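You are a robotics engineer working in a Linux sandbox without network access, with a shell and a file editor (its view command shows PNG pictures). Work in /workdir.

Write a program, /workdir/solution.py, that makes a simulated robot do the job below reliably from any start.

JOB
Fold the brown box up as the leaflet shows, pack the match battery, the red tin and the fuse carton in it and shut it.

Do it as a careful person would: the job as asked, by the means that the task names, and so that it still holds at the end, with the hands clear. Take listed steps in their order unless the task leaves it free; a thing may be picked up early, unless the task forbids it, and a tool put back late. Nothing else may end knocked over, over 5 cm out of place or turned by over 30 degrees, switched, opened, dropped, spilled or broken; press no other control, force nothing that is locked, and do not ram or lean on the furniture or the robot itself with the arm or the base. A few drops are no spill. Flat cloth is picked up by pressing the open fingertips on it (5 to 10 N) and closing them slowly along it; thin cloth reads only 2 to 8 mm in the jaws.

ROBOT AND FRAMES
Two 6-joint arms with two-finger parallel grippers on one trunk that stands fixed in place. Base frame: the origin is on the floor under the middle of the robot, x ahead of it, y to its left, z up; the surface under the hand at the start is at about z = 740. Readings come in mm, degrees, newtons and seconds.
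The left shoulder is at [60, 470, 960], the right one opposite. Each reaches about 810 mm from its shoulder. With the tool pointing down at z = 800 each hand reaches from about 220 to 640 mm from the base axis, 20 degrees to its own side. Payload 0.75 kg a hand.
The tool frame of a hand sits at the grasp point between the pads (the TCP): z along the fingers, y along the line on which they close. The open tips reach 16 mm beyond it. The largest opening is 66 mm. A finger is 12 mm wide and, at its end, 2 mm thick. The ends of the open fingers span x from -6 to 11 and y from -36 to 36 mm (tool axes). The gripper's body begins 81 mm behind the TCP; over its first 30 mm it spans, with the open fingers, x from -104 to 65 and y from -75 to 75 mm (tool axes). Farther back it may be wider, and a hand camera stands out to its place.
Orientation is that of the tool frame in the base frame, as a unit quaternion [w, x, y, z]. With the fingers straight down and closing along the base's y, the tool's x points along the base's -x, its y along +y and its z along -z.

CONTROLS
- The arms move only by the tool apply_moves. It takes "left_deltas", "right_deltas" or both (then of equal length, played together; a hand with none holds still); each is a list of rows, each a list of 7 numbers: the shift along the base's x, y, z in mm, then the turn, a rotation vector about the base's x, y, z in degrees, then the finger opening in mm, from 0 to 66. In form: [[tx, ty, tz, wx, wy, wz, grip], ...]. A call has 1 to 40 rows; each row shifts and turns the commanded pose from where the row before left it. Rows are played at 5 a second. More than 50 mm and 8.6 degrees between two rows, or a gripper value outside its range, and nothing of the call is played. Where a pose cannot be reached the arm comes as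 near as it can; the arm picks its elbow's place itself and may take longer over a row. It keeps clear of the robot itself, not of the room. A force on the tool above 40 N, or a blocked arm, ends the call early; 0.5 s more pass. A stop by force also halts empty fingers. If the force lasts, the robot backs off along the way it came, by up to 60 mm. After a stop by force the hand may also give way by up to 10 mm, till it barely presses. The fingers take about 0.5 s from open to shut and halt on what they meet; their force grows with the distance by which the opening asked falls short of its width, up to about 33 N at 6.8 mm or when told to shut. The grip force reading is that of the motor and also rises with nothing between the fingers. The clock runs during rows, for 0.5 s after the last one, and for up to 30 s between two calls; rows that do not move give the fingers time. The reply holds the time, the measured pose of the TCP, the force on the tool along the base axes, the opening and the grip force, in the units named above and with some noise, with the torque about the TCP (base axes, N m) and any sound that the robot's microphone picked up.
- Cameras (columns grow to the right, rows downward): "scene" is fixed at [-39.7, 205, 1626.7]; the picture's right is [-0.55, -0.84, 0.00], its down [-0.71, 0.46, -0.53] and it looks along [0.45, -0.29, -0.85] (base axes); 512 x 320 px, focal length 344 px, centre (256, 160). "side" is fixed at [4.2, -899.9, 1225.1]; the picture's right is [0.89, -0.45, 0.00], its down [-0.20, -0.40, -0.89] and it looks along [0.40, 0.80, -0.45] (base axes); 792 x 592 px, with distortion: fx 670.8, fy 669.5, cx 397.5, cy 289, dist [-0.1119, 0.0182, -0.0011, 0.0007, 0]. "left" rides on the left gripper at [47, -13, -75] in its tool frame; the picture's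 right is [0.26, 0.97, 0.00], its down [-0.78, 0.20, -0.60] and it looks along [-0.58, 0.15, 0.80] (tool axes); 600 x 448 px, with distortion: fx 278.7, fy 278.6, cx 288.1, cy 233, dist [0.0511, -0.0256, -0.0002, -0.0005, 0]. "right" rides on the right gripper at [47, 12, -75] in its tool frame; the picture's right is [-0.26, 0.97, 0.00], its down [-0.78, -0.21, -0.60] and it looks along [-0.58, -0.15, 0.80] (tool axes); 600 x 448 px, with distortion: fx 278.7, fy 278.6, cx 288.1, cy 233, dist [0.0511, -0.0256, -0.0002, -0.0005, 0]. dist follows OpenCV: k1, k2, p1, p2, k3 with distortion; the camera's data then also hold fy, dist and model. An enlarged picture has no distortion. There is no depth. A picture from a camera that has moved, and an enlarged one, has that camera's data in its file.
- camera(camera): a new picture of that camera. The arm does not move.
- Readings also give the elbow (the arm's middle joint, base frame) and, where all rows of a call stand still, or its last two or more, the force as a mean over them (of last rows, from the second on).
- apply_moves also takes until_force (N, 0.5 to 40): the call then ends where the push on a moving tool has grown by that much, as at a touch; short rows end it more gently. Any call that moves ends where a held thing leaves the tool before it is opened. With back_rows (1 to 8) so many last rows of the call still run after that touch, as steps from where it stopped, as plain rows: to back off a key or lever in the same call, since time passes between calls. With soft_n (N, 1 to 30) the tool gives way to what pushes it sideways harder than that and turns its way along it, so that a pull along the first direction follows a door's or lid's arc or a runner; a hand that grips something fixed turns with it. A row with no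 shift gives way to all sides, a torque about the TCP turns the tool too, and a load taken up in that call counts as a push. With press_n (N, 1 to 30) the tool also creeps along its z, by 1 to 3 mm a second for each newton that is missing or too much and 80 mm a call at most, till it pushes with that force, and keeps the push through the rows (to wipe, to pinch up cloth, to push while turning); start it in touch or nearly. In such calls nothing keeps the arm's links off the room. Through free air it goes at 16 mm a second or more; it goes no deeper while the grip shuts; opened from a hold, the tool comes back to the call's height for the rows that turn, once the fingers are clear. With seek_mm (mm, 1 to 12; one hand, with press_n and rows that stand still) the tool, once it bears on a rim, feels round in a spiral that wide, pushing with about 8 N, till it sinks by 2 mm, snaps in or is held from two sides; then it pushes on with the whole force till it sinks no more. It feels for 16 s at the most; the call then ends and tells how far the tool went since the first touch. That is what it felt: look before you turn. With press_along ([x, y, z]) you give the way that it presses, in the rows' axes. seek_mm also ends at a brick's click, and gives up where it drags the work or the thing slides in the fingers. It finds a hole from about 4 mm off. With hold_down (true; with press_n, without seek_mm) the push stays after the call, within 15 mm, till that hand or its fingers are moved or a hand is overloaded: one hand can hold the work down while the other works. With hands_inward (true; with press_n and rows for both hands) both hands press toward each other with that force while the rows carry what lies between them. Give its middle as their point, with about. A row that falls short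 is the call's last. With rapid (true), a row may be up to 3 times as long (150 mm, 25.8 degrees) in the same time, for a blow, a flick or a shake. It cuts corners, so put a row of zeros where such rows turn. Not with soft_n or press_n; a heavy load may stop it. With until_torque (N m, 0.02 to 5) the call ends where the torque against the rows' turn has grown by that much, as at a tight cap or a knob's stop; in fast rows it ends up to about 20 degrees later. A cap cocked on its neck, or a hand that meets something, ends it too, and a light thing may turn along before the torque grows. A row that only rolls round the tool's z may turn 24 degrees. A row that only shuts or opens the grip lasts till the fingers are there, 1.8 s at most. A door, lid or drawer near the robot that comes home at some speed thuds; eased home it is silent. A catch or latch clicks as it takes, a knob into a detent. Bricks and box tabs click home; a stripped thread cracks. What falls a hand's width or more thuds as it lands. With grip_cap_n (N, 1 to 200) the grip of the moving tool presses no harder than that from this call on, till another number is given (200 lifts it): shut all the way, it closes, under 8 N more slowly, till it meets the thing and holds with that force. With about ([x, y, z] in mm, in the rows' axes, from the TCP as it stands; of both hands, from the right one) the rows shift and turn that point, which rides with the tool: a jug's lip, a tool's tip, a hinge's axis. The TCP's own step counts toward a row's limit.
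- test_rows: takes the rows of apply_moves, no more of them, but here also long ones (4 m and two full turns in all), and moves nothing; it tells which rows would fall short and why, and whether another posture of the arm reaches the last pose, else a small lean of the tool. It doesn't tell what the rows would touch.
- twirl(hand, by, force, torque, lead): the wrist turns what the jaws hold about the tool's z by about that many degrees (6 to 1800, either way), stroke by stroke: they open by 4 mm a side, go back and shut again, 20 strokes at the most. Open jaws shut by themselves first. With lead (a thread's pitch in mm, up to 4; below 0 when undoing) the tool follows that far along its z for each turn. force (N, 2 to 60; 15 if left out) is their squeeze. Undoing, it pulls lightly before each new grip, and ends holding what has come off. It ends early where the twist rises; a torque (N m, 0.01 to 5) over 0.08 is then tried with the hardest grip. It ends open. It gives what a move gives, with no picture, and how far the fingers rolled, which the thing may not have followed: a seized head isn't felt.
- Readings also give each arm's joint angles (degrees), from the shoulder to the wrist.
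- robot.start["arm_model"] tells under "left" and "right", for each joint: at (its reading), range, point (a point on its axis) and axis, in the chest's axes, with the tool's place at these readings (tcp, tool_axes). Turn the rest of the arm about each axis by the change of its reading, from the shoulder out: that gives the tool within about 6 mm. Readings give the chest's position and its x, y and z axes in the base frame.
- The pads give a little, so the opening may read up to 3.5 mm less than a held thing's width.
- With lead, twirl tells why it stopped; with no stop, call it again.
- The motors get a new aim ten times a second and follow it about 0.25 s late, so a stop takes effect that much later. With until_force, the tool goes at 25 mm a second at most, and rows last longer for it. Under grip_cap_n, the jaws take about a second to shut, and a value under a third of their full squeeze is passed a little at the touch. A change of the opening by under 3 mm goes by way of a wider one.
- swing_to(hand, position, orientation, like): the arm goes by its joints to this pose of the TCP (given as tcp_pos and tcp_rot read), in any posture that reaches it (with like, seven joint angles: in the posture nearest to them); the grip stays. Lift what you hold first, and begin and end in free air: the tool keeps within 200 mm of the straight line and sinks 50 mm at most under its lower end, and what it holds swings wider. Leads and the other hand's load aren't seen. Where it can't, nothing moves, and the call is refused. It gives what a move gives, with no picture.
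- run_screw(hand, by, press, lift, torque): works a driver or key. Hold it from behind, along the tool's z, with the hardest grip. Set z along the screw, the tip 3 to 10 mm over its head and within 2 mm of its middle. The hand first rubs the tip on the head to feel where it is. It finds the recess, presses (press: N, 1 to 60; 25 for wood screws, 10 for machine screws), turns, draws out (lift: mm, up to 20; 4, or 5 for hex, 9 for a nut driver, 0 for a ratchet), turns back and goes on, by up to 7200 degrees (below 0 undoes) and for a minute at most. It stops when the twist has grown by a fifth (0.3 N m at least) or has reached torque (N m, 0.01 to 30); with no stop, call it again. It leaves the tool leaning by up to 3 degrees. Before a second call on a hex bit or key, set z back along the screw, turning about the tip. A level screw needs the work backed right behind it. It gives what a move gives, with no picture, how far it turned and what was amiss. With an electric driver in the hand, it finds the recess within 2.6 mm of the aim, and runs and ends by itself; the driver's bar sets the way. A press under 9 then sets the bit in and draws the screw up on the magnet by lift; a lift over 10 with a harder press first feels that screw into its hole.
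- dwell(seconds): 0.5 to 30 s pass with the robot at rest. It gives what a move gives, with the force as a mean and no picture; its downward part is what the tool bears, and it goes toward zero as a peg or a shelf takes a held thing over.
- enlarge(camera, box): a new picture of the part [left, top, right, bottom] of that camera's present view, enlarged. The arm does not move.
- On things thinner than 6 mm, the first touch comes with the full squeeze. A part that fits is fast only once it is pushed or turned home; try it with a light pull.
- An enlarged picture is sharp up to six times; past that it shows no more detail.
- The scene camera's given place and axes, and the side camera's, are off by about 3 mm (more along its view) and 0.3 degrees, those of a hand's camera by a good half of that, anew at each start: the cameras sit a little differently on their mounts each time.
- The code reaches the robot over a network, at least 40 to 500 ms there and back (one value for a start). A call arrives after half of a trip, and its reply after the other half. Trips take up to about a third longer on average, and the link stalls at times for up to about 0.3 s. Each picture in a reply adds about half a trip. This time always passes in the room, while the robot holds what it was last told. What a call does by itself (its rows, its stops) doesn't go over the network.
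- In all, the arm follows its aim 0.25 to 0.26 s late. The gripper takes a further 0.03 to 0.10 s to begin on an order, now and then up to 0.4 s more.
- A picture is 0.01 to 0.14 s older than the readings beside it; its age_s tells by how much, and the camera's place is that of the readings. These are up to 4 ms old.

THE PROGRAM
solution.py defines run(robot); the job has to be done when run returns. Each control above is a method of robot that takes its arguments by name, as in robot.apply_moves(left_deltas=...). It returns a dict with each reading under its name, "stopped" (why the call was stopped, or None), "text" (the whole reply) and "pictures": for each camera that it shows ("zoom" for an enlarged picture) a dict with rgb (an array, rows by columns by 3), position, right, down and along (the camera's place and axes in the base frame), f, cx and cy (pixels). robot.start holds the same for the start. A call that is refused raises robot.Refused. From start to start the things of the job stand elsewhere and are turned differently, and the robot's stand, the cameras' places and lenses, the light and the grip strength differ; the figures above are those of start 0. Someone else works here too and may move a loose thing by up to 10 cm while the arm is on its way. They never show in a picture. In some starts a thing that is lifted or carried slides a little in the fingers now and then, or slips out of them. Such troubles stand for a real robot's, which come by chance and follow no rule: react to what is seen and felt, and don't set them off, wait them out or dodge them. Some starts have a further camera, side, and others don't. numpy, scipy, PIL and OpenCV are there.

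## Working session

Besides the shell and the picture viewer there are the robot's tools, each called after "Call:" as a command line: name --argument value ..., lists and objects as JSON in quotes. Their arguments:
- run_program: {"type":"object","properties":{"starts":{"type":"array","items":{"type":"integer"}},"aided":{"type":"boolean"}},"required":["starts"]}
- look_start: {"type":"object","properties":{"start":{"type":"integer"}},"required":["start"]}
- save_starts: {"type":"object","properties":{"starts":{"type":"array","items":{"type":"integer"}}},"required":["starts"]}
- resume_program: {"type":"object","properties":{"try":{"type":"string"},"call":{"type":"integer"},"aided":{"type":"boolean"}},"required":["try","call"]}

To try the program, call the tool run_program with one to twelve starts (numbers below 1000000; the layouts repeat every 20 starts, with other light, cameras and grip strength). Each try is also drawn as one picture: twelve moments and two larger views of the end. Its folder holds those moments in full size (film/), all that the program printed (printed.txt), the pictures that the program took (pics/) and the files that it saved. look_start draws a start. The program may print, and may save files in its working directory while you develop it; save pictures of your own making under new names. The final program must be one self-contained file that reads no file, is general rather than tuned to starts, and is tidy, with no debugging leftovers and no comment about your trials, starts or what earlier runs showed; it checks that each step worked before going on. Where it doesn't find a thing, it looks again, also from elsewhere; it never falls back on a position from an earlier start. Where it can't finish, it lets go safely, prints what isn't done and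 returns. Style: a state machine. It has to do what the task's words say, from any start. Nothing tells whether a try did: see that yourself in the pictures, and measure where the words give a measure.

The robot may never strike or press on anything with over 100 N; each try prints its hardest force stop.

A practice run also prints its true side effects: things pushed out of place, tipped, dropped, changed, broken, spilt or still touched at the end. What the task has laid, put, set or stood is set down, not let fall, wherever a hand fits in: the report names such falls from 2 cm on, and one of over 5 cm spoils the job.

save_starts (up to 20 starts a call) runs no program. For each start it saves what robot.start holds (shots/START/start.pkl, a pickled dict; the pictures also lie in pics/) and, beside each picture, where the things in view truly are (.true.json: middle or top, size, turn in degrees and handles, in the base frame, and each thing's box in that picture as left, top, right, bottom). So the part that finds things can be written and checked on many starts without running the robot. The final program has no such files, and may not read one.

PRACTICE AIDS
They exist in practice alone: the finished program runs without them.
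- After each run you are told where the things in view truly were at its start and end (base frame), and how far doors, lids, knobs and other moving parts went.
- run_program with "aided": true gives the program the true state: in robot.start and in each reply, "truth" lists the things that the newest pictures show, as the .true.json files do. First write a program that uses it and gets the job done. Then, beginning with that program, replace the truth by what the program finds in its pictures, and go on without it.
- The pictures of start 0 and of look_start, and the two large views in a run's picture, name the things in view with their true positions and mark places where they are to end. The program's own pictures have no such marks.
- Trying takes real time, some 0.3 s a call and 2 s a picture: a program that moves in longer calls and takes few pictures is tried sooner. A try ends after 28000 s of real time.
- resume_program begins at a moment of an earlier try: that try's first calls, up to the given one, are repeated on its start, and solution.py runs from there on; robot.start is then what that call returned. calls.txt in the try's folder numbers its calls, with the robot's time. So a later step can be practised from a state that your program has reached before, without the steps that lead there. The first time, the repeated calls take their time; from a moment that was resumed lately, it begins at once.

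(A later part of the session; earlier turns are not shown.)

```bash
cd /workdir; for s in 57 46; do echo "#### $s"; W=150 sh d.sh 094_start$s NEAR_SIDE | grep -v "agree" | grep -n "=====\|wide\|130\|squashed\|back\|LOOK\|>>\|over\|deep" | cut -c1-175; done; echo; for s in 67; do echo "#### $s"; W=150 sh d.sh 094_start$s FAR_SIDE | grep -v "agree" | grep -n "=====\|wide\|130\|squashed\|back\|LOOK\|>>\|over\|deep" | cut -c1-175; done; cat d.sh
```

```text
#### 57
2:===== 180 258.2 NEAR_SIDE
7:195 277.0 LOOK 12 fs:82 | 408.5 -228.5 0.0   TRUE fs:81 | 405 -223 1
18:   >> 210 stopped in row 1 (right hand): the force on the tool passed its limit at 43 N (the readings are from after the stop); the commanded pose is 
28:220 316.0   deep in [9.9 2.9] out [13.5  2.9] phi 1 F [ 1. -0.  0.] g 1.6 33.1  | 392 -225 1
29:222 320.1   over in [ 7.2 -0.6] out [10.   2.4] phi 48 F [ 9.  4. 17.] g 2.1 32.7 ns:131 | 394 -225 1
30:223 322.6   back in [8.6 1.8] out [12.4  1.8] phi 1 F [-5. -5.  0.] g 1.8 32.5 ns:91 | 393 -226 1
31:226 326.9   wide in [-42.1   1.2] out [25.9  2.3] phi 1 F [-0.  1. 12.] g 66.0 0.3 ns:71 | 396 -226 0
32:227 330.1   130 in [-33.8   0.7] out [-7.4 26.8] phi 45 F [ 7.  3. 20.] g 35.1 0.1 ns:128 | 393 -226 0
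33:   >> 228 stopped in row 4 (right hand): the held thing left the tool; the commanded pose is now the measured one
34:229 333.8   squashed in [-29.6   0.4] out [-9.4  9.1] phi 23 F [ 3. -2. 16.] g 20.0 0.1 ns:106 | 414 -229 -1
35:230 336.3   back in [-5.4 28.2] out [12.2 29.1] phi 3 F [-5. -6. -5.] g 15.6 0.1 ns:73 | 415 -222 -1
37:236 343.2 LOOK 13 fs:81 ns:74 | 418.7 -227.4 -1.3   TRUE ns:73 fs:80 | 415 -222 -1
38:===== 236 343.2 NEAR_SIDE
43:248 358.2 LOOK 14 fs:81 ns:76 | 407.2 -228.9 0.0   TRUE ns:75 fs:80 | 403 -224 1
48:259 372.0   deep in [-6.5  5.3] out [-2.5  5.3] phi 0 F [ 1.  1. -3.] g 2.0 33.3  | 406 -223 1 tilt 1
49:261 376.1   over in [-8.9 -0.4] out [-6.   2.8] phi 48 F [7. 4. 8.] g 2.3 33.4 ns:132 | 408 -223 1
50:262 378.6   back in [-5.9  3. ] out [-2.3  3. ] phi 0 F [-3. -4. -3.] g 1.6 32.6 ns:90 | 406 -224 1
51:265 382.9   wide in [-55.7   0.8] out [12.2  2.1] phi 1 F [ 1.  0. 11.] g 65.9 0.0 ns:75 | 407 -224 1
52:266 386.1   130 in [-48.5   0.2] out [-21.7  26.6] phi 45 F [ 6.  2. 23.] g 35.6 0.2 ns:131 | 403 -224 1
53:   >> 267 stopped in row 4 (right hand): the held thing left the tool; the commanded pose is now the measured one
54:268 389.9   squashed in [-44.1   0.2] out [-22.9   9.3] phi 23 F [ 3. -0. 19.] g 21.1 0.0 ns:110 | 424 -227 -1
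55:269 392.4   back in [-21.2  27. ] out [-3.2 27.8] phi 3 F [-5. -3. -3.] g 16.0 0.0 ns:75 | 428 -224 -1
57:275 399.1 LOOK 15 fs:79 ns:77 | 430.5 -228.6 -0.9   TRUE ns:74 fs:79 | 428 -224 -1
58:===== 275 399.1 EARS
63:292 421.3 LOOK 16 fs:81 ns:78 | 374.4 -227.7 0.1   TRUE ns:77 fs:79 | 371 -223 0
65:299 433.7 R held [-104.1 -130.4   29.8] F [-4. -3.  2.] g 1.7 33.6 nbe:-2 ns:90 | 370 -223 0
85:===== 334 512.5 CREASE_INNER
86:339 522.4 LOOK 17 fs:82 ns:76 ffe:88 nfe:87 fbe:88 nbe:88 | 369.7 -229.0 -1.2   TRUE nbe:84 ns:76 nfe:84 fbe:84 fs:80 ffe:85 | 366 -224 -1
106:368 571.0 LOOK 18 fs:82 ns:76 ffe:88 nfe:85 fbe:88 nbe:89 inner:43 | 368.7 -236.8 -1.3   TRUE nbe:83 ns:76 nfe:83 inner:41 fbe:84 fs:80 ffe:84 | 364 -
107:===== 368 571.0 FRONT
112:387 600.0 LOOK 19 fs:82 ns:78 ffe:87 nfe:86 fbe:85 nbe:88 inner:45 | 369.0 6.2 -4.4   TRUE nbe:83 ns:78 nfe:83 inner:41 fbe:83 fs:80 ffe:84 | 363 10 -
134:   >> 405 stopped in row 3 (left hand): the force on the tool passed its limit at 40 N (the readings are from after the stop); the commanded pose is n
148:424 651.6 R press 42 [-92.1  83.5  52.9] F [-1. -2. 34.] g 9.7 0.0 back:-2 top:60 | 373 -1 -3 tilt 4
150:   >> 427 stopped in row 3 (right hand): the force on the tool passed its limit at 48 N (the readings are from after the stop); the commanded pose is 
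152:   >> 429 stopped in row 4 (right hand): the force on the tool passed its limit at 45 N (the readings are from after the stop); the commanded pose is 
153:429 657.2 R press 58 [-92.8  82.   49.6] F [1. 3. 0.] g 10.1 0.1 back:-0 | 375 0 -2
154:439 672.7 LOOK 20 fs:82 ns:78 ffe:87 nfe:86 fbe:85 nbe:88 front:53 top:33 inner:75 | 378.9 -6.4 -4.0   TRUE nbe:83 ns:78 nfe:84 inner:73 fbe:83 front:
155:===== 439 672.7 FRONT
160:458 698.1 LOOK 21 fs:82 ns:78 ffe:87 nfe:86 fbe:83 nbe:87 front:52 top:33 inner:74 | 367.4 2.3 -4.7   TRUE nbe:83 ns:78 nfe:84 inner:73 fbe:83 front:5
186:   >> 481 stopped in row 3 (left hand): the force on the tool passed its limit at 40 N (the readings are from after the stop); the commanded pose is n
194:494 748.5 LOOK 22 fs:82 ns:78 ffe:87 nfe:87 fbe:83 nbe:86 front:53 top:24 inner:72 | 372.2 -10.7 -6.7   TRUE nbe:83 ns:78 nfe:84 inner:73 fbe:83 front
195:===== 494 748.5 FRONT
200:512 773.2 LOOK 23 fs:82 ns:78 ffe:87 nfe:87 fbe:83 nbe:86 front:51 top:27 inner:69 | 370.0 3.1 -4.9   TRUE nbe:83 ns:78 nfe:84 inner:73 fbe:83 front:5
234:   >> 548 heard: click, click
238:   >> 553 stopped in row 3 (right hand): the force on the tool passed its limit at 40 N (the readings are from after the stop); the commanded pose is 
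241:564 843.2 LOOK 24 fs:91 ns:90 ffe:83 nfe:82 fbe:83 nbe:86 front:90 top:79 inner:100 | 372.4 2.6 -5.7   TRUE nbe:83 ns:90 nfe:90 inner:87 fbe:83 front:
242:===== 564 843.2 FAR_WING
261:590 884.3   deep in [-1.4  1.8] out [2.4 1.8] phi -0 F [ 5.  4. -4.] g 1.8 32.5 fw:88 | 369 7 -5
262:592 888.5   over in [-2.9  0.1] out [-0.2  3. ] phi 48 F [-1. -2. 14.] g 2.0 32.9 fw:130 | 369 7 -6
263:593 891.0   back in [-0.5  2.6] out [3.4 2.6] phi 0 F [-3. -3.  4.] g 1.9 32.8 fw:90 | 365 5 -4
264:596 895.4   wide in [-41.8   0.6] out [25.7  2.2] phi 1 F [-1. -2. 12.] g 65.5 0.0 fw:71 | 364 5 -5
265:597 898.7   130 in [-40.2   0.5] out [-16.9  22.7] phi 44 F [ 5.  4. 14.] g 30.2 0.1 fw:127 | 366 5 -6
266:598 902.4   squashed in [-54.4   2.4] out [-28.5   3.2] phi 2 F [-5. -7. 22.] g 24.0 6.9 fw:172 | 357 2 -6
267:599 905.4   back in [-21.2  25.4] out [-3.4 26.1] phi 2 F [-6. -4.  3.] g 15.9 0.2 fw:90 | 359 3 -8
269:605 912.9 LOOK 25 fs:91 ns:90 ffe:80 nfe:82 fbe:83 nbe:86 front:90 top:78 inner:100 fw:92 | 364.6 -0.2 -8.2   TRUE nbe:83 ns:90 nfe:90 inner:87 fbe:83
270:===== 605 912.9 NEAR_WING
275:617 930.9 LOOK 26 fs:91 ns:90 ffe:79 nfe:80 fbe:84 nbe:86 front:89 top:78 inner:100 fw:93 | 372.5 41.2 8.2   TRUE nbe:83 ns:90 nfe:90 inner:87 fbe:83 
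294:641 971.2   deep in [11.5  2.8] out [15.3  2.9] phi 1 F [-1. -1. -4.] g 1.8 32.6  | 354 39 8 tilt 1
295:643 975.4   over in [ 9.4 -1.3] out [12.3  1.9] phi 48 F [ 9.  5. 14.] g 2.3 33.3 nw:130 | 353 40 9
296:644 978.0   back in [12.   1.2] out [15.9  1.2] phi 1 F [-5. -3. -1.] g 1.9 33.3 nw:91 | 353 38 8
297:647 982.3   wide in [-29.1   0.4] out [38.6  1.9] phi 1 F [-2. -2. 14.] g 65.7 0.1 nw:71 | 353 38 9
298:648 985.5   130 in [-21.2  -0.2] out [ 1.  21.7] phi 45 F [12.  5. 20.] g 29.2 0.1 nw:129 | 351 38 8
299:649 989.6   squashed in [-32.4   1. ] out [-5.5  2.3] phi 3 F [ 3.  1. 23.] g 24.9 8.7 nw:172 | 355 40 9
300:650 992.6   back in [-1.4 24.3] out [16.4 25.3] phi 3 F [-5. -4. -3.] g 15.9 0.1 nw:90 | 356 41 11
302:656 1000.2 LOOK 27 fs:91 ns:90 ffe:79 nfe:80 fbe:84 nbe:87 front:89 top:78 inner:100 fw:93 nw:90 | 361.8 36.5 10.3   TRUE nbe:83 ns:90 nfe:90 nw:90 in
303:===== 656 1000.2 FLAP
322:680 1040.9   deep in [7.1 3.3] out [11.2  3.3] phi 0 F [ 1. -1.  0.] g 2.1 32.6  | 355 30 11 tilt 1
323:682 1045.0   over in [ 5.5 -0.2] out [8.4 2.9] phi 47 F [ 5. -6. 13.] g 2.3 33.1 flap:130 | 357 32 11
324:683 1047.4   back in [6.5 2.2] out [10.1  2.2] phi 0 F [-3.  7. -0.] g 1.6 33.2 flap:90 | 354 31 11
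326:689 1054.8 LOOK 28 fs:91 ns:90 ffe:79 nfe:81 fbe:84 nbe:87 front:90 top:74 inner:101 fw:91 nw:90 flap:72 | 360.4 26.5 10.6   TRUE nbe:82 ns:90 nfe:90 
327:===== 689 1054.8 PACK
328:694 1061.5 LOOK 29 fs:91 ns:90 ffe:82 nfe:83 fbe:84 nbe:87 front:89 top:72 inner:101 fw:92 nw:91 flap:73 | 360.7 25.8 10.5   TRUE nbe:82 ns:90 nfe:90 
334:===== 707 1080.3 PACK
335:712 1087.2 LOOK 31 fs:91 ns:90 ffe:82 nfe:81 fbe:84 nbe:87 front:90 top:72 inner:101 fw:91 nw:91 flap:71 | 360.3 27.0 10.5   TRUE nbe:82 ns:90 nfe:90 
340:725 1105.2 LOOK 32 fs:89 ns:91 ffe:82 nfe:83 fbe:84 nbe:87 front:88 top:72 inner:101 fw:97 nw:91 flap:71 | 361.0 48.5 7.0   TRUE nbe:82 ns:90 nfe:90 n
346:===== 739 1122.0 PACK
350:746 1130.3 L gripped [192.3 198.7   2.4] F [-3.  2.  2.] g 48.9 19.7  | 356 50 8
352:===== 753 1140.9 PACK
358:===== 766 1158.3 PACK
359:776 1171.9 LOOK 36 fs:90 ns:90 ffe:82 nfe:82 fbe:84 nbe:87 front:90 top:72 inner:101 fw:96 nw:91 flap:71 | 360.9 50.9 7.2   TRUE nbe:82 ns:90 nfe:90 n
363:===== 778 1173.9 SHUT
369:794 1203.2 R raised [   4.5 -149.2  157.5] F [-2. -3. -1.] g 0.0 26.2 back:40 lid:41 | 354 52 8
370:795 1206.0 R over [ -0.8   6.9 112.4] F [-7. -8.  5.] g 0.0 25.4 back:90 lid:59 | 354 52 8
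372:798 1211.7 R low [  -0.9 -200.8   29.2] F [-4. -1.  3.] g 0.0 26.1 back:36 nbe:85 | 354 52 8
373:799 1215.1 R back up [  3.9 -88.9  55.7] F [-8. -6.  4.] g 0.0 25.9 back:90 nbe:90 lid:27 fbe:90 | 354 52 8
374:800 1216.9 R open [  3.8 -99.6  43.9] F [-0. -1.  3.] g 31.8 0.6 back:88 lid:32 | 355 57 7
375:801 1218.4 R fold [  1.9 -84.9  48.9] F [ 1. -2.  3.] g 36.7 0.2 back:90 lid:34 | 355 57 7
383:812 1234.5 L tuck [  0.5  79.7 107.8] F [ 4. -4. -1.] g 34.8 0.3 back:86 lid:68 flap:85 | 350 66 6
387:816 1239.4 L tuck [-2.4 78.9 59. ] F [1. 1. 2.] g 30.0 1.7 back:88 flap:108 | 350 63 7
389:818 1243.1 L tuck [ 1.  99.6 52.8] F [-1. -1.  4.] g 36.0 0.2 back:90 lid:91 flap:90 | 350 64 7
392:828 1256.7 LOOK 40 fs:90 ns:90 ffe:82 nfe:81 fbe:85 nbe:86 front:87 top:70 inner:101 back:92 lid:84 fw:96 nw:90 flap:71 | 357.9 57.8 6.8   TRUE back:9
#### 46
2:===== 147 229.1 NEAR_SIDE
7:159 247.1 LOOK 10 fs:79 | 406.9 -229.0 0.2   TRUE fs:79 | 409 -230 0
24:   >> 183 stopped in row 3 (right hand): the held thing left the tool; the commanded pose is now the measured one
26:   >> 184 stopped in row 4 (right hand): the held thing left the tool; the commanded pose is now the measured one
30:   >> 187 stopped in row 3 (right hand): the held thing left the tool; the commanded pose is now the measured one
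32:   >> 188 stopped in row 3 (right hand): the held thing left the tool; the commanded pose is now the measured one
37:196 302.9 LOOK 11 fs:79 ns:32 | 398.1 -230.0 0.2   TRUE ns:33 fs:78 | 400 -231 0
38:===== 196 302.9 NEAR_SIDE
43:209 319.9   deep in [0.1 1.2] out [4.2 1.3] phi 1 F [-3. -4.  0.] g 2.1 24.9 ns:89 | 397 -234 0
44:211 324.2   over in [-1.1 -1.2] out [1.9 2.1] phi 48 F [ 9.  4. 18.] g 2.5 25.2 ns:131 | 398 -234 0
45:212 326.7   back in [-1.3  1.1] out [2.6 1.1] phi 0 F [-3. -2.  5.] g 1.9 25.1 ns:90 | 398 -234 0
46:215 331.3   wide in [-49.6   0.7] out [17.8  2.6] phi 2 F [-2. -2. 11.] g 65.4 0.5 ns:71 | 401 -235 0
47:216 334.7   130 in [-43.9  -0.1] out [-17.4  25.5] phi 44 F [ 8.  2. 22.] g 34.8 0.2 ns:130 | 398 -235 0
48:   >> 217 stopped in row 4 (right hand): the held thing left the tool; the commanded pose is now the measured one
49:218 338.5   squashed in [-40.6  -0.1] out [-19.5   9. ] phi 23 F [ 2. -1. 17.] g 20.9 0.1 ns:111 | 418 -238 -2
50:219 341.1   back in [-16.9  25.8] out [ 0.7 26.7] phi 3 F [-5. -4. -3.] g 15.7 0.2 ns:74 | 421 -236 -2
52:225 348.6 LOOK 12 fs:78 ns:74 | 418.9 -233.9 -1.5   TRUE ns:74 fs:77 | 421 -236 -2
53:===== 225 348.6 NEAR_SIDE
58:237 364.4 LOOK 13 fs:78 ns:76 | 408.3 -227.5 0.6   TRUE ns:76 fs:77 | 411 -229 0
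63:249 380.2   deep in [-3.5  3.9] out [0.5 3.9] phi 0 F [ 2.  2. -2.] g 2.0 25.4 ns:90 | 411 -228 1 tilt 1
64:251 384.5   over in [-3.7 -1.1] out [-0.9  2. ] phi 48 F [ 9.  3. 15.] g 2.2 25.5 ns:131 | 411 -228 1
65:252 387.1   back in [-3.4  1.6] out [0.5 1.6] phi 0 F [-4. -5.  0.] g 1.9 24.7 ns:90 | 411 -229 1
66:255 391.6   wide in [-52.9   0.6] out [14.4  2. ] phi 1 F [-1.  0. 16.] g 65.3 0.1 ns:76 | 410 -230 0
67:256 395.0   130 in [-47.9   0.2] out [-20.8  26.3] phi 44 F [ 7.  1. 16.] g 35.7 0.1 ns:133 | 407 -230 1
68:257 397.7   squashed in [-51.5   8.2] out [-25.9  18.7] phi 22 F [ 4.  2. 29.] g 25.7 9.3 nfe:-20 ns:147 | 407 -230 1
69:258 400.2   back in [-17.9  21.4] out [-0.4 22.5] phi 3 F [-5. -4. -3.] g 15.5 0.1 nfe:-9 ns:83 | 419 -231 -1
71:264 407.5 LOOK 14 fs:78 ns:83 | 416.9 -229.6 -0.3   TRUE nfe:-9 ns:83 nbe:-9 fs:77 | 419 -231 -1
72:===== 264 407.5 EARS
77:281 431.4 LOOK 15 fs:78 ns:84 | 372.4 -230.5 0.1   TRUE nfe:-8 ns:83 nbe:-9 fs:77 | 374 -231 0
79:288 444.8 R held [-104.1 -130.6   27.9] F [0. 0. 1.] g 2.2 25.0 ns:89 nbe:-2 | 374 -231 0
84:297 465.6 R held [ 103.1 -130.    31.9] F [ 4.  1. -0.] g 2.1 25.2 fs:89 fbe:-4 | 373 -231 -1
99:===== 323 523.4 CREASE_INNER
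100:328 534.1 LOOK 16 fs:80 ns:81 ffe:87 nfe:87 fbe:88 nbe:89 | 375.0 -229.0 0.9   TRUE nfe:84 ns:81 nbe:84 ffe:85 fs:79 fbe:84 | 377 -230 0
121:358 586.3 LOOK 17 fs:80 ns:81 ffe:86 nfe:86 fbe:87 nbe:89 inner:42 | 374.4 -231.3 0.9   TRUE inner:40 nfe:84 ns:81 nbe:84 ffe:84 fs:79 fbe:84 | 376 -2
122:===== 358 586.3 FRONT
127:377 617.0 LOOK 18 fs:80 ns:84 ffe:86 nfe:87 fbe:85 nbe:89 inner:42 | 365.4 3.7 -4.7   TRUE inner:39 nfe:84 ns:84 nbe:84 ffe:84 fs:79 fbe:84 | 368 3 -5
143:   >> 394 stopped in row 3 (left hand): the held thing left the tool; the commanded pose is now the measured one
162:   >> 415 heard: click, click
164:417 676.0 R press 38 [-85.2  78.8  51.9] F [ 1. -0. 36.] g 10.1 0.3 inner:94 top:87 back:-2 | 372 1 -5 tilt 3
166:   >> 420 stopped in row 3 (right hand): the force on the tool passed its limit at 40 N (the readings are from after the stop); the commanded pose is 
169:431 696.1 LOOK 19 fs:91 ns:90 ffe:82 nfe:82 fbe:84 nbe:89 front:91 top:79 inner:100 | 369.4 4.3 -5.5   TRUE inner:88 top:92 nfe:90 front:89 ns:90 nbe:
170:===== 431 696.1 FAR_WING
173:441 708.6   lowered in [-14.4   1.3] out [53.2 -0.1] phi -1 F [-3. -3.  9.] g 65.6 0.1 back:-0 | 372 3 -6
189:458 744.9   deep in [-3.9  3. ] out [1.6 2.9] phi -0 F [ 5.  5. -2.] g 3.5 8.0  | 372 -1 -6
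190:460 749.7   over in [-3.3  0.2] out [-0.3  3.4] phi 48 F [-0.  2. 10.] g 2.4 24.8 fw:130 | 374 -2 -7
191:461 752.2   back in [-0.5  3.4] out [3.6 3.4] phi 0 F [-4. -3.  4.] g 2.1 25.2 fw:90 | 371 -5 -5
192:464 756.7   wide in [-42.8   0.8] out [25.  2.] phi 1 F [-3. -3. 19.] g 65.8 0.1 fw:71 | 370 -5 -6
193:   >> 465 stopped in row 2 (right hand): the force on the tool passed its limit at 40 N (the readings are from after the stop); the commanded pose is 
194:465 757.7   130 in [-39.1   1.3] out [16.7  1.9] phi 1 F [1. 1. 1.] g 53.8 0.0  | 372 -4 -6
195:   >> 466 stopped in row 11 (right hand): the force on the tool passed its limit at 42 N (the readings are from after the stop); the commanded pose is
196:466 760.6   squashed in [-6.8  1.1] out [15.3 19. ] phi 39 F [1. 0. 3.] g 26.4 0.1 fw:118 | 395 5 -6
197:467 763.4   back in [16.4 12.2] out [33.9 13.1] phi 3 F [-6. -4.  1.] g 15.5 0.0 fw:71 | 393 -5 -7
199:473 771.7 LOOK 20 fs:92 ns:89 ffe:79 nfe:82 fbe:85 nbe:89 front:89 top:79 inner:100 fw:73 | 391.6 -4.0 -6.7   TRUE inner:88 top:92 nfe:90 front:89 ns:
200:===== 473 771.7 FAR_WING
205:487 791.1 LOOK 21 fs:91 ns:90 ffe:79 nfe:82 fbe:85 nbe:90 front:90 top:79 inner:100 fw:74 | 365.1 0.2 -5.3   TRUE inner:88 top:92 nfe:90 front:89 ns:9
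210:500 807.8   deep in [-4.7  2.4] out [-0.4  2.4] phi -0 F [ 6.  5. -1.] g 2.3 24.8  | 368 1 -6
211:502 812.1   over in [-4.8  0.3] out [-1.8  3.6] phi 48 F [-2. -2. 13.] g 2.4 24.6 fw:130 | 367 2 -6
212:503 814.6   back in [-2.3  3. ] out [1.9 3.1] phi 1 F [-4. -4.  5.] g 2.2 24.8 fw:90 | 365 1 -5
213:506 819.2   wide in [-45.9   0.5] out [22.   1.6] phi 1 F [-2. -2. 14.] g 65.9 0.1 fw:75 | 365 1 -6
214:507 822.5   130 in [-41.9   0.4] out [-19.1  22.1] phi 44 F [ 6.  2. 13.] g 29.5 0.1 fw:126 | 366 1 -7
215:508 826.2   squashed in [-56.2   1.9] out [-29.7   2.9] phi 2 F [-3. -5. 21.] g 24.5 7.0 fw:172 | 361 -2 -7
216:509 829.3   back in [-20.5  25.6] out [-3.1 26.4] phi 3 F [-5. -4.  2.] g 15.4 0.2 fw:90 | 364 -1 -9
218:515 837.3 LOOK 22 fs:90 ns:91 ffe:79 nfe:82 fbe:85 nbe:90 front:89 top:78 inner:100 fw:92 | 361.6 -0.8 -8.3   TRUE inner:88 top:92 nfe:90 front:89 ns:
219:===== 515 837.3 NEAR_WING
224:528 857.6 LOOK 23 fs:91 ns:91 ffe:79 nfe:80 fbe:85 nbe:90 front:90 top:78 inner:100 fw:93 | 372.1 41.9 8.2   TRUE inner:88 top:91 nfe:90 front:89 ns:9
244:556 903.4   deep in [11.5  2.5] out [15.4  2.5] phi 0 F [ 3.  2. -2.] g 1.9 25.5 nw:89 | 363 37 7
245:558 907.8   over in [ 9.1 -1.8] out [12.1  1.5] phi 48 F [10.  5. 14.] g 2.4 24.7 nw:131 | 362 38 8
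246:559 910.3   back in [10.9  0.6] out [14.8  0.7] phi 1 F [-5. -3.  0.] g 1.9 24.7 nw:91 | 361 37 8
247:562 914.8   wide in [-30.8  -0.2] out [37.3  1.2] phi 1 F [-2. -2. 13.] g 66.2 0.1 nw:72 | 363 38 8
248:563 918.2   130 in [-21.8  -0.8] out [-0.4 20.4] phi 45 F [12.  4. 22.] g 28.1 0.1 nw:133 | 359 37 7
249:564 922.3   squashed in [-32.    0.2] out [-6.2  1.5] phi 3 F [ 4.  2. 27.] g 23.8 5.2 nw:172 | 362 39 7
250:565 925.6   back in [-2.8 22.8] out [14.7 23.6] phi 3 F [-6. -5. -4.] g 15.5 0.0 nw:94 | 364 40 9
252:571 933.7 LOOK 24 fs:91 ns:91 ffe:79 nfe:80 fbe:85 nbe:90 front:90 top:78 inner:100 fw:93 nw:94 | 361.4 40.6 9.7   TRUE inner:88 top:91 nfe:90 front:8
253:===== 571 933.7 FLAP
269:   >> 593 stopped in row 3 (right hand): the held thing left the tool; the commanded pose is now the measured one
277:601 989.0   deep in [12.8  3.4] out [16.9  3.4] phi 0 F [ 1. -1. -3.] g 2.1 24.9  | 361 22 9 tilt 1
278:603 993.5   over in [11.1 -0.6] out [14.2  2.7] phi 47 F [ 7. -5. 11.] g 2.5 24.8 flap:130 | 362 24 9
279:604 996.2   back in [12.7  2. ] out [16.8  2. ] phi 1 F [-3.  6. -2.] g 2.1 25.3 flap:90 | 357 22 10
281:610 1004.0 LOOK 25 fs:91 ns:91 ffe:79 nfe:81 fbe:85 nbe:90 front:90 top:75 inner:101 fw:91 nw:95 flap:73 | 353.8 22.3 9.8   TRUE inner:88 top:91 nfe:9
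282:===== 610 1004.0 PACK
287:624 1024.7 LOOK 26 fs:90 ns:91 ffe:82 nfe:82 fbe:86 nbe:90 front:88 top:74 inner:101 fw:91 nw:95 flap:73 | 359.5 49.8 7.7   TRUE inner:88 top:91 nfe:9
293:===== 637 1044.7 PACK
299:===== 651 1064.1 PACK
305:===== 665 1084.2 PACK
306:675 1098.7 LOOK 30 fs:90 ns:91 ffe:83 nfe:82 fbe:85 nbe:90 front:90 top:73 inner:101 fw:91 nw:95 flap:72 | 358.0 52.0 7.9   TRUE inner:88 top:91 nfe:9
310:===== 677 1100.9 SHUT
316:692 1132.4 R raised [   0.6 -149.4  155.8] F [-2. -3. -2.] g 0.0 20.1 back:60 lid:11 fbe:88 | 364 51 8
317:693 1135.3 R over [  2.8   5.6 114.2] F [-4. -5.  3.] g 0.0 19.8 back:90 lid:56 fbe:90 | 364 51 8
319:696 1141.3 R low [  -1.2 -200.8   29.2] F [-4. -3.  5.] g 0.0 20.0 nbe:85 back:39 | 364 51 8
320:697 1144.8 R back up [  3.2 -87.6  57.4] F [-5. -4.  3.] g 0.0 19.2 nbe:90 back:88 fbe:90 | 364 51 8
322:699 1148.2 R fold [  1.3 -82.2  52.5] F [ 1. -1.  3.] g 37.0 0.1 back:90 lid:34 | 363 54 7
329:709 1164.0 L tuck [  1.1  88.6 107.2] F [ 4. -6. -0.] g 39.0 0.7 back:85 lid:70 flap:80 | 356 70 6
333:713 1171.2 L tuck [-4.7 70.8 63.9] F [-0.  2.  2.] g 28.1 3.5 back:87 lid:81 flap:125 | 355 59 9
337:717 1178.5 L home [-0.  80.8 52.8] F [-1. -0.  8.] g 35.6 0.1 back:88 | 355 60 9
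339:726 1191.5 LOOK 34 fs:90 ns:89 ffe:83 nfe:82 fbe:96 nbe:96 front:88 top:73 inner:101 back:117 lid:58 fw:91 nw:95 flap:78 | 354.6 45.6 9.4   TRUE inner

#### 67
2:===== 101 124.7 FAR_SIDE
21:128 168.7   deep in [-2.2  4.1] out [2.9 4.2] phi 0 F [ 5.  4. -4.] g 3.1 9.4 fs:83 | 337 -202 6 tilt 1
22:130 173.2   over in [-4.1  1. ] out [-1.2  4.2] phi 47 F [ 0. -1. 10.] g 2.3 32.2 fs:130 | 335 -202 6
23:131 175.6   back in [-2.3  3.2] out [1.5 3.3] phi 0 F [-6. -4.  3.] g 1.8 31.7 fs:90 | 338 -203 6
24:134 179.6   wide in [-52.8   1.3] out [15.1  2.5] phi 1 F [-2. -4. 18.] g 65.9 0.1 fs:71 | 329 -205 7
25:135 182.8   130 in [-50.6   1.6] out [-22.8  28.1] phi 44 F [ 5.  5. 13.] g 36.5 0.0 fs:126 | 330 -205 6
26:   >> 136 stopped in row 6 (right hand): the held thing left the tool; the commanded pose is now the measured one
27:137 186.0   squashed in [-58.1   1.6] out [-36.2   9.9] phi 21 F [ 1. -3. 12.] g 21.4 0.1 fs:104 | 300 -213 8
28:138 188.3   back in [-23.4  27.3] out [-5.3 28.3] phi 3 F [-5. -3.  2.] g 16.2 0.1 fs:74 | 310 -207 7
30:145 196.3 LOOK 9 fs:74 | 307.3 -209.4 6.9   TRUE fs:74 | 310 -207 7
31:===== 145 196.3 FAR_SIDE
36:157 211.4 LOOK 10 fs:76 | 335.3 -197.8 0.4   TRUE fs:75 | 338 -195 1
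41:167 223.8   deep in [-7.5  2. ] out [-3.8  1.9] phi -0 F [ 7.  5. -0.] g 1.7 31.8  | 333 -196 1
42:169 227.8   over in [-7.7  0.7] out [-5.1  3.6] phi 48 F [-2. -1. 15.] g 1.9 31.6 fs:131 | 332 -195 0
43:170 230.2   back in [-6.3  2.7] out [-2.5  2.7] phi 0 F [-3. -3.  4.] g 1.8 32.3 fs:90 | 334 -196 2
44:173 234.4   wide in [-55.4   1.3] out [12.5  2.8] phi 1 F [ 2. -2. 17.] g 65.9 0.0 fs:75 | 325 -196 2
45:174 237.5   130 in [-52.3   1.2] out [-24.6  27.6] phi 44 F [ 4.  5. 12.] g 36.3 0.1 fs:123 | 327 -196 1
46:175 240.1   squashed in [-55.6   4.4] out [-31.8  13.5] phi 21 F [ 2. -3. 16.] g 23.5 4.9 fs:138 fbe:-4 ffe:-4 | 319 -200 1
47:176 242.5   back in [-21.3  28.8] out [-3.8 29.8] phi 3 F [-7. -4.  1.] g 15.5 0.0 fs:76 fbe:-1 ffe:-1 | 313 -200 1
49:182 248.8 LOOK 11 fs:76 | 310.5 -202.4 1.1   TRUE fs:76 | 313 -200 1
50:===== 182 248.8 NEAR_SIDE
55:194 263.9 LOOK 12 fs:79 | 407.1 -229.7 -0.1   TRUE fs:78 | 409 -227 0
72:   >> 217 stopped in row 3 (right hand): the held thing left the tool; the commanded pose is now the measured one
74:   >> 218 stopped in row 15 (right hand): the held thing left the tool; the commanded pose is now the measured one
81:   >> 224 stopped in row 1 (right hand): the force on the tool passed its limit at 40 N (the readings are from after the stop); the commanded pose is 
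82:225 312.4   deep in [11.1  9.4] out [15.   9.4] phi -0 F [ 1.  0. -5.] g 1.9 31.6 ns:87 | 395 -226 0 tilt 2
83:227 316.5   over in [6.8 8. ] out [ 9.7 11. ] phi 46 F [8. 3. 9.] g 2.2 31.7 ns:127 | 400 -223 0 tilt 2
84:228 318.8   back in [ 9.6 11.2] out [13.5 11.2] phi -0 F [-4. -4. -4.] g 1.9 32.1 ns:87 | 397 -227 0 tilt 2
85:231 322.9   wide in [-41.    1.5] out [26.8  2.5] phi 1 F [ 1. -1. 12.] g 65.8 0.8 ns:68 | 401 -226 -1
86:232 326.1   130 in [-34.7   0.8] out [-7.9 26.9] phi 44 F [ 7.  3. 24.] g 35.4 0.1 ns:129 | 398 -227 0
87:233 328.9   squashed in [-36.2   5.1] out [-11.8  14.9] phi 22 F [ 2.  0. 24.] g 24.3 7.7 ns:144 nbe:-17 nfe:-17 | 401 -227 -1
88:234 331.3   back in [-5.3 25.5] out [12.2 26.6] phi 4 F [-5. -5. -3.] g 15.6 0.1 ns:78 nbe:-4 nfe:-3 | 416 -230 -3
90:240 337.6 LOOK 13 fs:77 ns:80 | 412.8 -232.1 -3.0   TRUE fs:77 ns:78 nbe:-4 nfe:-3 | 416 -230 -3
91:===== 240 337.6 EARS
96:257 358.9 LOOK 14 fs:77 ns:81 | 372.7 -230.7 0.8   TRUE fs:77 ns:80 nbe:-4 nfe:-3 | 375 -228 1
103:275 392.3 R held [ 103.1 -130.7   34. ] F [2. 0. 0.] g 2.0 32.5 fs:88 fbe:-4 | 373 -228 1
108:285 413.0 R held [104.4 130.   34.3] F [6. 6. 0.] g 1.8 32.0 fs:90 ffe:-4 | 377 -227 2
118:===== 301 449.4 CREASE_INNER
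119:306 459.2 LOOK 15 fs:78 ns:79 ffe:88 nfe:87 fbe:88 nbe:88 | 377.7 -231.2 2.6   TRUE fs:77 fbe:84 ffe:84 ns:78 nbe:83 nfe:83 | 381 -229 3
140:338 508.2 LOOK 16 fs:78 ns:79 ffe:88 nfe:86 fbe:87 nbe:87 inner:44 | 376.9 -235.7 2.6   TRUE fs:77 fbe:83 ffe:83 inner:41 ns:78 nbe:83 nfe:83 | 380 -2
141:===== 338 508.2 FRONT
146:356 535.0 LOOK 17 fs:78 ns:82 ffe:87 nfe:85 fbe:85 nbe:86 inner:44 | 369.1 1.7 -4.5   TRUE fs:77 fbe:83 ffe:83 inner:41 ns:81 nbe:83 nfe:83 | 372 4 -4
170:   >> 375 stopped in row 3 (left hand): the force on the tool passed its limit at 40 N (the readings are from after the stop); the commanded pose is n
182:   >> 392 heard: click, click
183:393 583.6 R press 42 [-85.   79.3  55.4] F [-1.  1. 37.] g 9.9 0.1 fs:89 back:-2 inner:91 top:89 | 380 -5 -6 tilt 2
186:   >> 398 stopped in row 3 (right hand): the force on the tool passed its limit at 40 N (the readings are from after the stop); the commanded pose is 
189:409 603.8 LOOK 18 fs:91 ns:91 ffe:82 nfe:81 fbe:85 nbe:86 front:90 top:79 inner:100 | 377.7 -6.3 -6.1   TRUE fs:90 fbe:83 ffe:90 front:90 inner:86 top
190:===== 409 603.8 FAR_WING
191:416 611.5   table in [-15.   4.] out [52.4 -2.9] phi -6 F [-3. -2. 11.] g 65.8 0.0 back:-0 | 381 -3 -6
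209:436 648.4   deep in [-3.9  4.2] out [1.1 4.3] phi 0 F [ 6.  4. -4.] g 3.0 7.6 fw:83 | 377 -3 -5 tilt 1
210:438 653.0   over in [-8.3  0.4] out [-5.3  3.7] phi 47 F [1. 1. 7.] g 2.4 32.4 fw:130 | 374 -1 -6
211:439 655.3   back in [-4.6  3.5] out [-1.1  3.5] phi 0 F [-6. -4.  1.] g 1.5 32.3 fw:90 | 377 -1 -6
212:442 659.4   wide in [-47.8   0. ] out [20.   0.9] phi 1 F [-4. -4. 13.] g 65.8 0.7 fw:71 | 375 -1 -6
213:443 662.6   130 in [-44.5   0.3] out [-21.6  22. ] phi 43 F [ 5.  4. 14.] g 29.6 0.0 fw:130 | 377 -3 -6
214:444 666.5   squashed in [-56.4   2.1] out [-31.9   2.9] phi 2 F [-2. -4. 20.] g 22.5 1.0 fw:172 | 371 -6 -7
215:445 669.5   back in [-25.   24.3] out [-7.4 25.1] phi 3 F [-5. -4.  2.] g 15.6 0.0 fw:94 | 374 -3 -7
217:451 676.7 LOOK 19 fs:90 ns:91 ffe:80 nfe:81 fbe:85 nbe:87 front:89 top:78 inner:100 fw:95 | 371.2 -4.8 -7.3   TRUE fs:90 fbe:83 ffe:90 front:90 inner:
218:===== 451 676.7 NEAR_WING
223:467 696.9 LOOK 20 fs:92 ns:89 ffe:80 nfe:81 fbe:85 nbe:86 front:89 top:78 inner:100 fw:96 | 378.0 40.7 6.9   TRUE fs:90 fbe:83 ffe:90 front:90 inner:8
243:493 736.6   deep in [11.4  3. ] out [15.4  3.1] phi 0 F [-1.  1. -4.] g 2.0 32.3 nw:88 | 371 37 6 tilt 1
244:495 740.6   over in [ 9.4 -1. ] out [12.4  2.2] phi 47 F [ 6.  4. 12.] g 2.4 31.7 nw:130 | 370 39 7
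245:496 743.0   back in [12.   1.6] out [15.8  1.6] phi 0 F [-5. -4.  1.] g 1.8 32.5 nw:90 | 370 37 6
246:499 747.0   wide in [-28.1   0.2] out [39.9  1.7] phi 1 F [-2. -2. 10.] g 66.0 0.0 nw:70 | 370 38 7
247:500 750.2   130 in [-20.2  -0.3] out [ 2.  21.6] phi 45 F [10.  4. 23.] g 29.2 0.0 nw:129 | 368 37 6
248:501 753.8   squashed in [-30.8   0.8] out [-3.8  2.1] phi 3 F [ 4. -0. 24.] g 25.0 8.3 nw:172 | 371 38 6
249:502 756.8   back in [ 0.7 23.2] out [18.6 24.3] phi 3 F [-5. -4. -3.] g 15.9 0.1 nw:92 | 372 39 7
251:508 764.1 LOOK 21 fs:91 ns:89 ffe:80 nfe:80 fbe:85 nbe:86 front:90 top:78 inner:100 fw:96 nw:92 | 369.6 36.7 7.4   TRUE fs:90 fbe:83 ffe:90 front:90 i
252:===== 508 764.1 FLAP
271:534 804.0   deep in [9.3 1.7] out [13.1  1.7] phi -0 F [-1.  0.  0.] g 1.8 32.2  | 368 26 7 tilt 1
272:536 808.0   over in [ 8.2 -1. ] out [11.1  2.1] phi 47 F [ 6. -7. 15.] g 2.3 31.8 flap:130 | 370 27 7
273:537 810.3   back in [7.9 1.2] out [11.9  1.2] phi 0 F [-1.  5.  2.] g 2.0 31.8 flap:90 | 369 27 7
275:543 817.3 LOOK 22 fs:90 ns:91 ffe:80 nfe:80 fbe:84 nbe:86 front:89 top:74 inner:101 fw:95 nw:93 flap:71 | 365.3 25.4 7.4   TRUE fs:90 fbe:83 ffe:90 fr
276:===== 543 817.3 PACK
281:556 835.2 LOOK 23 fs:90 ns:90 ffe:82 nfe:82 fbe:84 nbe:86 front:89 top:73 inner:101 fw:95 nw:93 flap:72 | 360.5 48.6 7.9   TRUE fs:90 fbe:83 ffe:90 fr
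287:===== 569 853.0 PACK
293:===== 584 871.9 PACK
299:===== 599 890.1 PACK
300:609 903.0 LOOK 27 fs:90 ns:90 ffe:83 nfe:82 fbe:84 nbe:86 front:90 top:72 inner:101 fw:95 nw:93 flap:71 | 359.6 49.8 7.9   TRUE fs:90 fbe:83 ffe:90 fr
304:===== 611 904.9 SHUT
310:626 932.4 R raised [   4.  -150.   157.4] F [-2. -3. -3.] g 0.1 25.3 back:44 lid:35 | 361 50 8
311:627 935.1 R over [ -0.4   5.4 111.2] F [-5. -5.  3.] g 0.1 24.4 fbe:90 back:90 lid:59 | 361 50 8
313:631 941.4 R low [  -0.1 -201.    29.8] F [ 5.  1. -6.] g 0.1 25.3 back:37 nbe:85 | 361 50 8
314:632 944.7 R back up [  3.6 -88.7  58.9] F [-7. -6.  4.] g 0.1 24.9 fbe:90 back:89 lid:26 nbe:90 | 361 50 8
316:634 947.9 R fold [  2.3 -86.9  49.1] F [ 2. -1.  3.] g 36.6 0.1 back:90 | 362 52 7
323:644 962.1 L tuck [  2.   87.7 114.5] F [ 4. -6. -1.] g 39.1 0.2 back:89 flap:70 | 357 63 6
325:646 964.4 L tuck [  2.7  74.4 100. ] F [ 5. -1. -1.] g 29.6 1.2 back:86 lid:70 flap:109 | 357 63 6
326:   >> 647 stopped in row 3 (left hand): the held thing left the tool; the commanded pose is now the measured one
331:652 973.9 L tuck [ -0.3 100.1  54.7] F [ 1. -1.  3.] g 35.9 0.2 back:90 lid:90 flap:90 | 355 61 7
333:657 981.1 R withdrawn [  -5.  -248.3  169.9] F [-1. -0. -4.] g 57.6 0.1 back:88 lid:92 flap:88 | 355 61 7
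334:662 986.5 LOOK 31 fs:90 ns:90 ffe:83 nfe:81 fbe:82 nbe:82 front:88 top:71 inner:101 back:89 lid:87 fw:95 nw:93 flap:70 | 353.7 57.3 7.2   TRUE fs:89 f
# usage: sh d.sh [pattern of run dir] 
for d in $(ls -d runs/${1:-$(ls runs | tail -1 | cut -c1-3)}*); do echo "#### $d"; grep -v "agree\|^  [LR] \[" $d/dbg.txt | sed -n "/===.*${2:-}/,\$p" | cut -c1-${W:-170}; done
```

```bash
cd /workdir; for s in 53 47; do echo "#### $s"; sed -n '/===.*EARS/,/===.*CREASE_INNER/p' runs/094_start$s/dbg.txt | grep -v "agree\|let go" | cut -c1-135 | tail -27; done
```

```text
#### 53
242 345.7 L pressed [  0.3 184.8   6.1] F [ 1. -0. 17.] g 66.1 0.1  | 371 -230 0
245 352.0 R held [-104.5 -133.3   28.4] F [-3. -2.  2.] g 1.9 32.9 nbe:-2 ns:90 | 371 -230 0
246 355.6 R twisted [-54.4 -92.2  31.5] F [-0. -2. -0.] g 1.9 33.5 nbe:79 | 370 -230 0 tilt 1
247 358.2 R twisted [-63.9 -53.4  30.7] F [-4. -2.  0.] g 2.0 33.2 front:-2 nbe:126 | 370 -230 0
248 360.6 R twisted [-87.8 -36.   31.7] F [ 7.  7. -7.] g 1.8 33.3 inner:2 front:-5 nbe:161 ns:87 | 370 -230 0 tilt 1
254 371.5 R held [ 105.5 -130.4   31.1] F [ 3.  1. -0.] g 1.8 33.0 fbe:-5 fs:88 | 371 -231 0 tilt 1
255 375.1 R twisted [ 56.3 -91.6  33.4] F [-6. -3.  0.] g 1.7 33.1 inner:0 fbe:80 fs:90 | 371 -231 0
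256 377.7 R twisted [ 64.9 -56.6  30.7] F [-7. -4.  6.] g 1.8 33.1 fbe:126 | 372 -231 0
257 380.1 R twisted [ 87.7 -40.5  31.7] F [-11.  -8.   9.] g 1.8 33.3 fbe:160 fs:88 | 372 -231 0
264 391.9 R held [106.5 133.7  41. ] F [ 3.  2. -1.] g 1.7 32.7 front:0 fs:88 ffe:-3 | 372 -231 0
265 395.6 R twisted [53.5 94.5 42.3] F [6. 4. 2.] g 1.7 32.7 ffe:78 | 372 -231 0 tilt 1
266 398.2 R twisted [50.8 79.8 39.3] F [-1.  8.  2.] g 7.8 32.5 fs:92 ffe:94 | 375 -230 1
267 400.8 R twisted [101.1  25.2  40.6] F [-10.  -3.  18.] g 6.7 32.9 back:-2 | 462 -294 24 tilt 1
273 411.4 R held [-103.6  128.2   28.1] F [-4. -6.  2.] g 0.0 25.2  | 415 -253 7
===== 276 415.0 EARS
286 429.2 LOOK 15 fs:80 ns:79 ffe:88 fbe:88 nbe:88 | 417.6 -251.6 7.0   TRUE fbe:83 fs:79 ffe:53 nbe:83 ns:79 | 415 -253 7
291 438.4   pinched in [-1.3 17.4] out [ 2.4 17.4] phi 1 F [3. 2. 2.] g 1.7 32.5 ns:90 | 414 -254 7
292 439.8 R hauled [-101.2   -0.8   20.9] F [ 4.  4. -4.] g 1.7 32.4  | 373 -231 0
293 440.6 R hauled [-101.4    0.5   21.1] F [ 2.  1. -4.] g 1.7 33.2  | 373 -230 0 tilt 1
295 443.2   left in [11.6 77.7] out [56.8 77.3] phi -1 F [ 1.  0. -4.] g 43.5 0.1 ns:79 | 373 -230 0
304 454.2 LOOK 16 fs:80 ns:80 ffe:88 fbe:87 nbe:87 | 374.9 -228.1 -0.1   TRUE fbe:83 fs:79 ffe:53 nbe:83 ns:79 | 373 -230 0
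309 461.0 L pressed [ -0.4 183.6   6. ] F [-4.  3. 22.] g 66.1 0.1  | 373 -230 0
314 468.3 R held [-103.5  131.1   33.3] F [-1. -4.  2.] g 2.5 32.9 ns:89 nfe:-2 | 373 -230 0
315 471.9 R twisted [-53.6  92.   33.4] F [4. 6. 0.] g 2.4 32.6 nfe:80 | 373 -230 0 tilt 1
316 474.5 R twisted [-61.9  55.   33.3] F [ 5.  4. -1.] g 2.4 33.2 nfe:125 | 373 -230 0
317 477.0 R twisted [-87.2  36.9  33.4] F [8. 5. 0.] g 2.4 33.4 nfe:163 | 373 -230 0
===== 321 483.4 CREASE_INNER
#### 47
211 378.2   left in [12.1 77.3] out [57.7 76.6] phi -1 F [ 2.  1. -4.] g 43.7 0.0 ns:83 | 379 -223 0
220 392.5 LOOK 14 fs:80 ns:84 | 376.3 -225.4 0.1   TRUE fs:79 nbe:-8 nfe:-8 ns:83 | 379 -223 0
224 400.7 L pressed [ -0.6 185.3   6.6] F [-4.  4. 21.] g 65.9 0.1  | 379 -223 0
227 407.8 R held [-105.4 -130.8   28.7] F [-3. -1.  1.] g 1.6 33.0 nbe:-2 ns:90 | 378 -223 0
228 411.7 R twisted [-56.  -91.8  30.2] F [-1. -1.  2.] g 1.7 32.9 front:-2 nbe:79 | 378 -223 0
229 414.7 R twisted [-64.4 -54.4  31.8] F [-2. -1. -1.] g 1.7 32.8 nbe:125 | 377 -223 0
230 417.6 R twisted [-87.8 -37.3  33.1] F [ 7.  7. -5.] g 2.0 32.9 inner:2 nbe:160 ns:87 | 378 -223 0
238 433.7 R held [ 106.5 -130.8   34.6] F [2. 0. 1.] g 2.2 32.7 fbe:-5 fs:87 | 378 -223 0
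239 437.7 R twisted [ 55.6 -89.8  39.8] F [-9. -2.  1.] g 1.8 33.0 fbe:81 fs:90 front:1 | 380 -223 0 tilt 1
240 440.6 R twisted [ 66.5 -54.3  34.3] F [-10.  -4.   4.] g 1.8 33.2 fbe:126 fs:92 | 382 -224 1
241 443.3 R twisted [ 92.  -36.4  35.1] F [-10.  -4.  10.] g 1.7 33.0 fbe:163 fs:90 | 382 -224 1
248 457.5 R held [108.8 136.1  45.6] F [10.  8.  2.] g 1.8 33.5 fs:87 back:-2 ffe:-4 | 382 -224 1 tilt 2
249 461.4 R twisted [53.7 97.6 45.7] F [6. 8. 2.] g 1.6 33.1 fs:92 back:-0 ffe:74 | 382 -224 1
   >> 250 stopped in row 7 (right hand): the held thing left the tool; the commanded pose is now the measured one
250 463.7 R twisted [58.  72.1 41.1] F [2. 1. 0.] g 0.2 26.0 fs:80 ffe:38 | 383 -224 1
255 472.9 R held [-102.7  129.    27.3] F [-2. -3.  0.] g 1.9 33.2 nfe:-1 ns:90 | 382 -225 1
256 476.9 R twisted [-55.   93.2  32.2] F [ 5.  7. -5.] g 1.9 32.9 front:-1 nfe:79 | 377 -224 -1 tilt 1
257 479.8 R twisted [-61.8  55.3  33.8] F [ 5.  6. -4.] g 1.9 33.1 nfe:124 | 379 -225 0 tilt 1
258 482.8 R twisted [-89.6  38.   33.9] F [ 3.  5. -5.] g 2.0 32.3 back:-2 nfe:158 | 372 -229 -3 tilt 1
===== 262 491.4 EARS
272 508.9 LOOK 15 fs:81 ns:84 ffe:38 nfe:87 fbe:88 nbe:88 | 371.9 -232.8 -2.7   TRUE fbe:86 fs:80 ffe:38 nbe:85 nfe:84 ns:83 | 374 -230
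276 516.9 L pressed [ -2.5 183.8   6.6] F [-0. -1. 19.] g 65.9 0.0  | 374 -230 -3
279 523.5 R held [ 72.  122.   27.5] F [8. 8. 0.] g 2.0 33.3 fs:88 inner:2 front:-4 | 373 -230 -3 tilt 1
280 526.4 R twisted [53.5 91.2 27.7] F [ 9.  9. -4.] g 1.9 32.6 ffe:80 | 373 -230 -3 tilt 1
281 529.4 R twisted [61.1 55.1 31.1] F [ 9.  9. -6.] g 1.9 32.6 top:2 ffe:126 | 373 -230 -3 tilt 1
282 532.3 R twisted [84.3 39.8 34.4] F [-8. -3. -1.] g 2.6 32.4 fs:84 inner:4 front:-6 ffe:157 | 374 -230 -3 tilt 2
===== 286 540.0 CREASE_INNER
```

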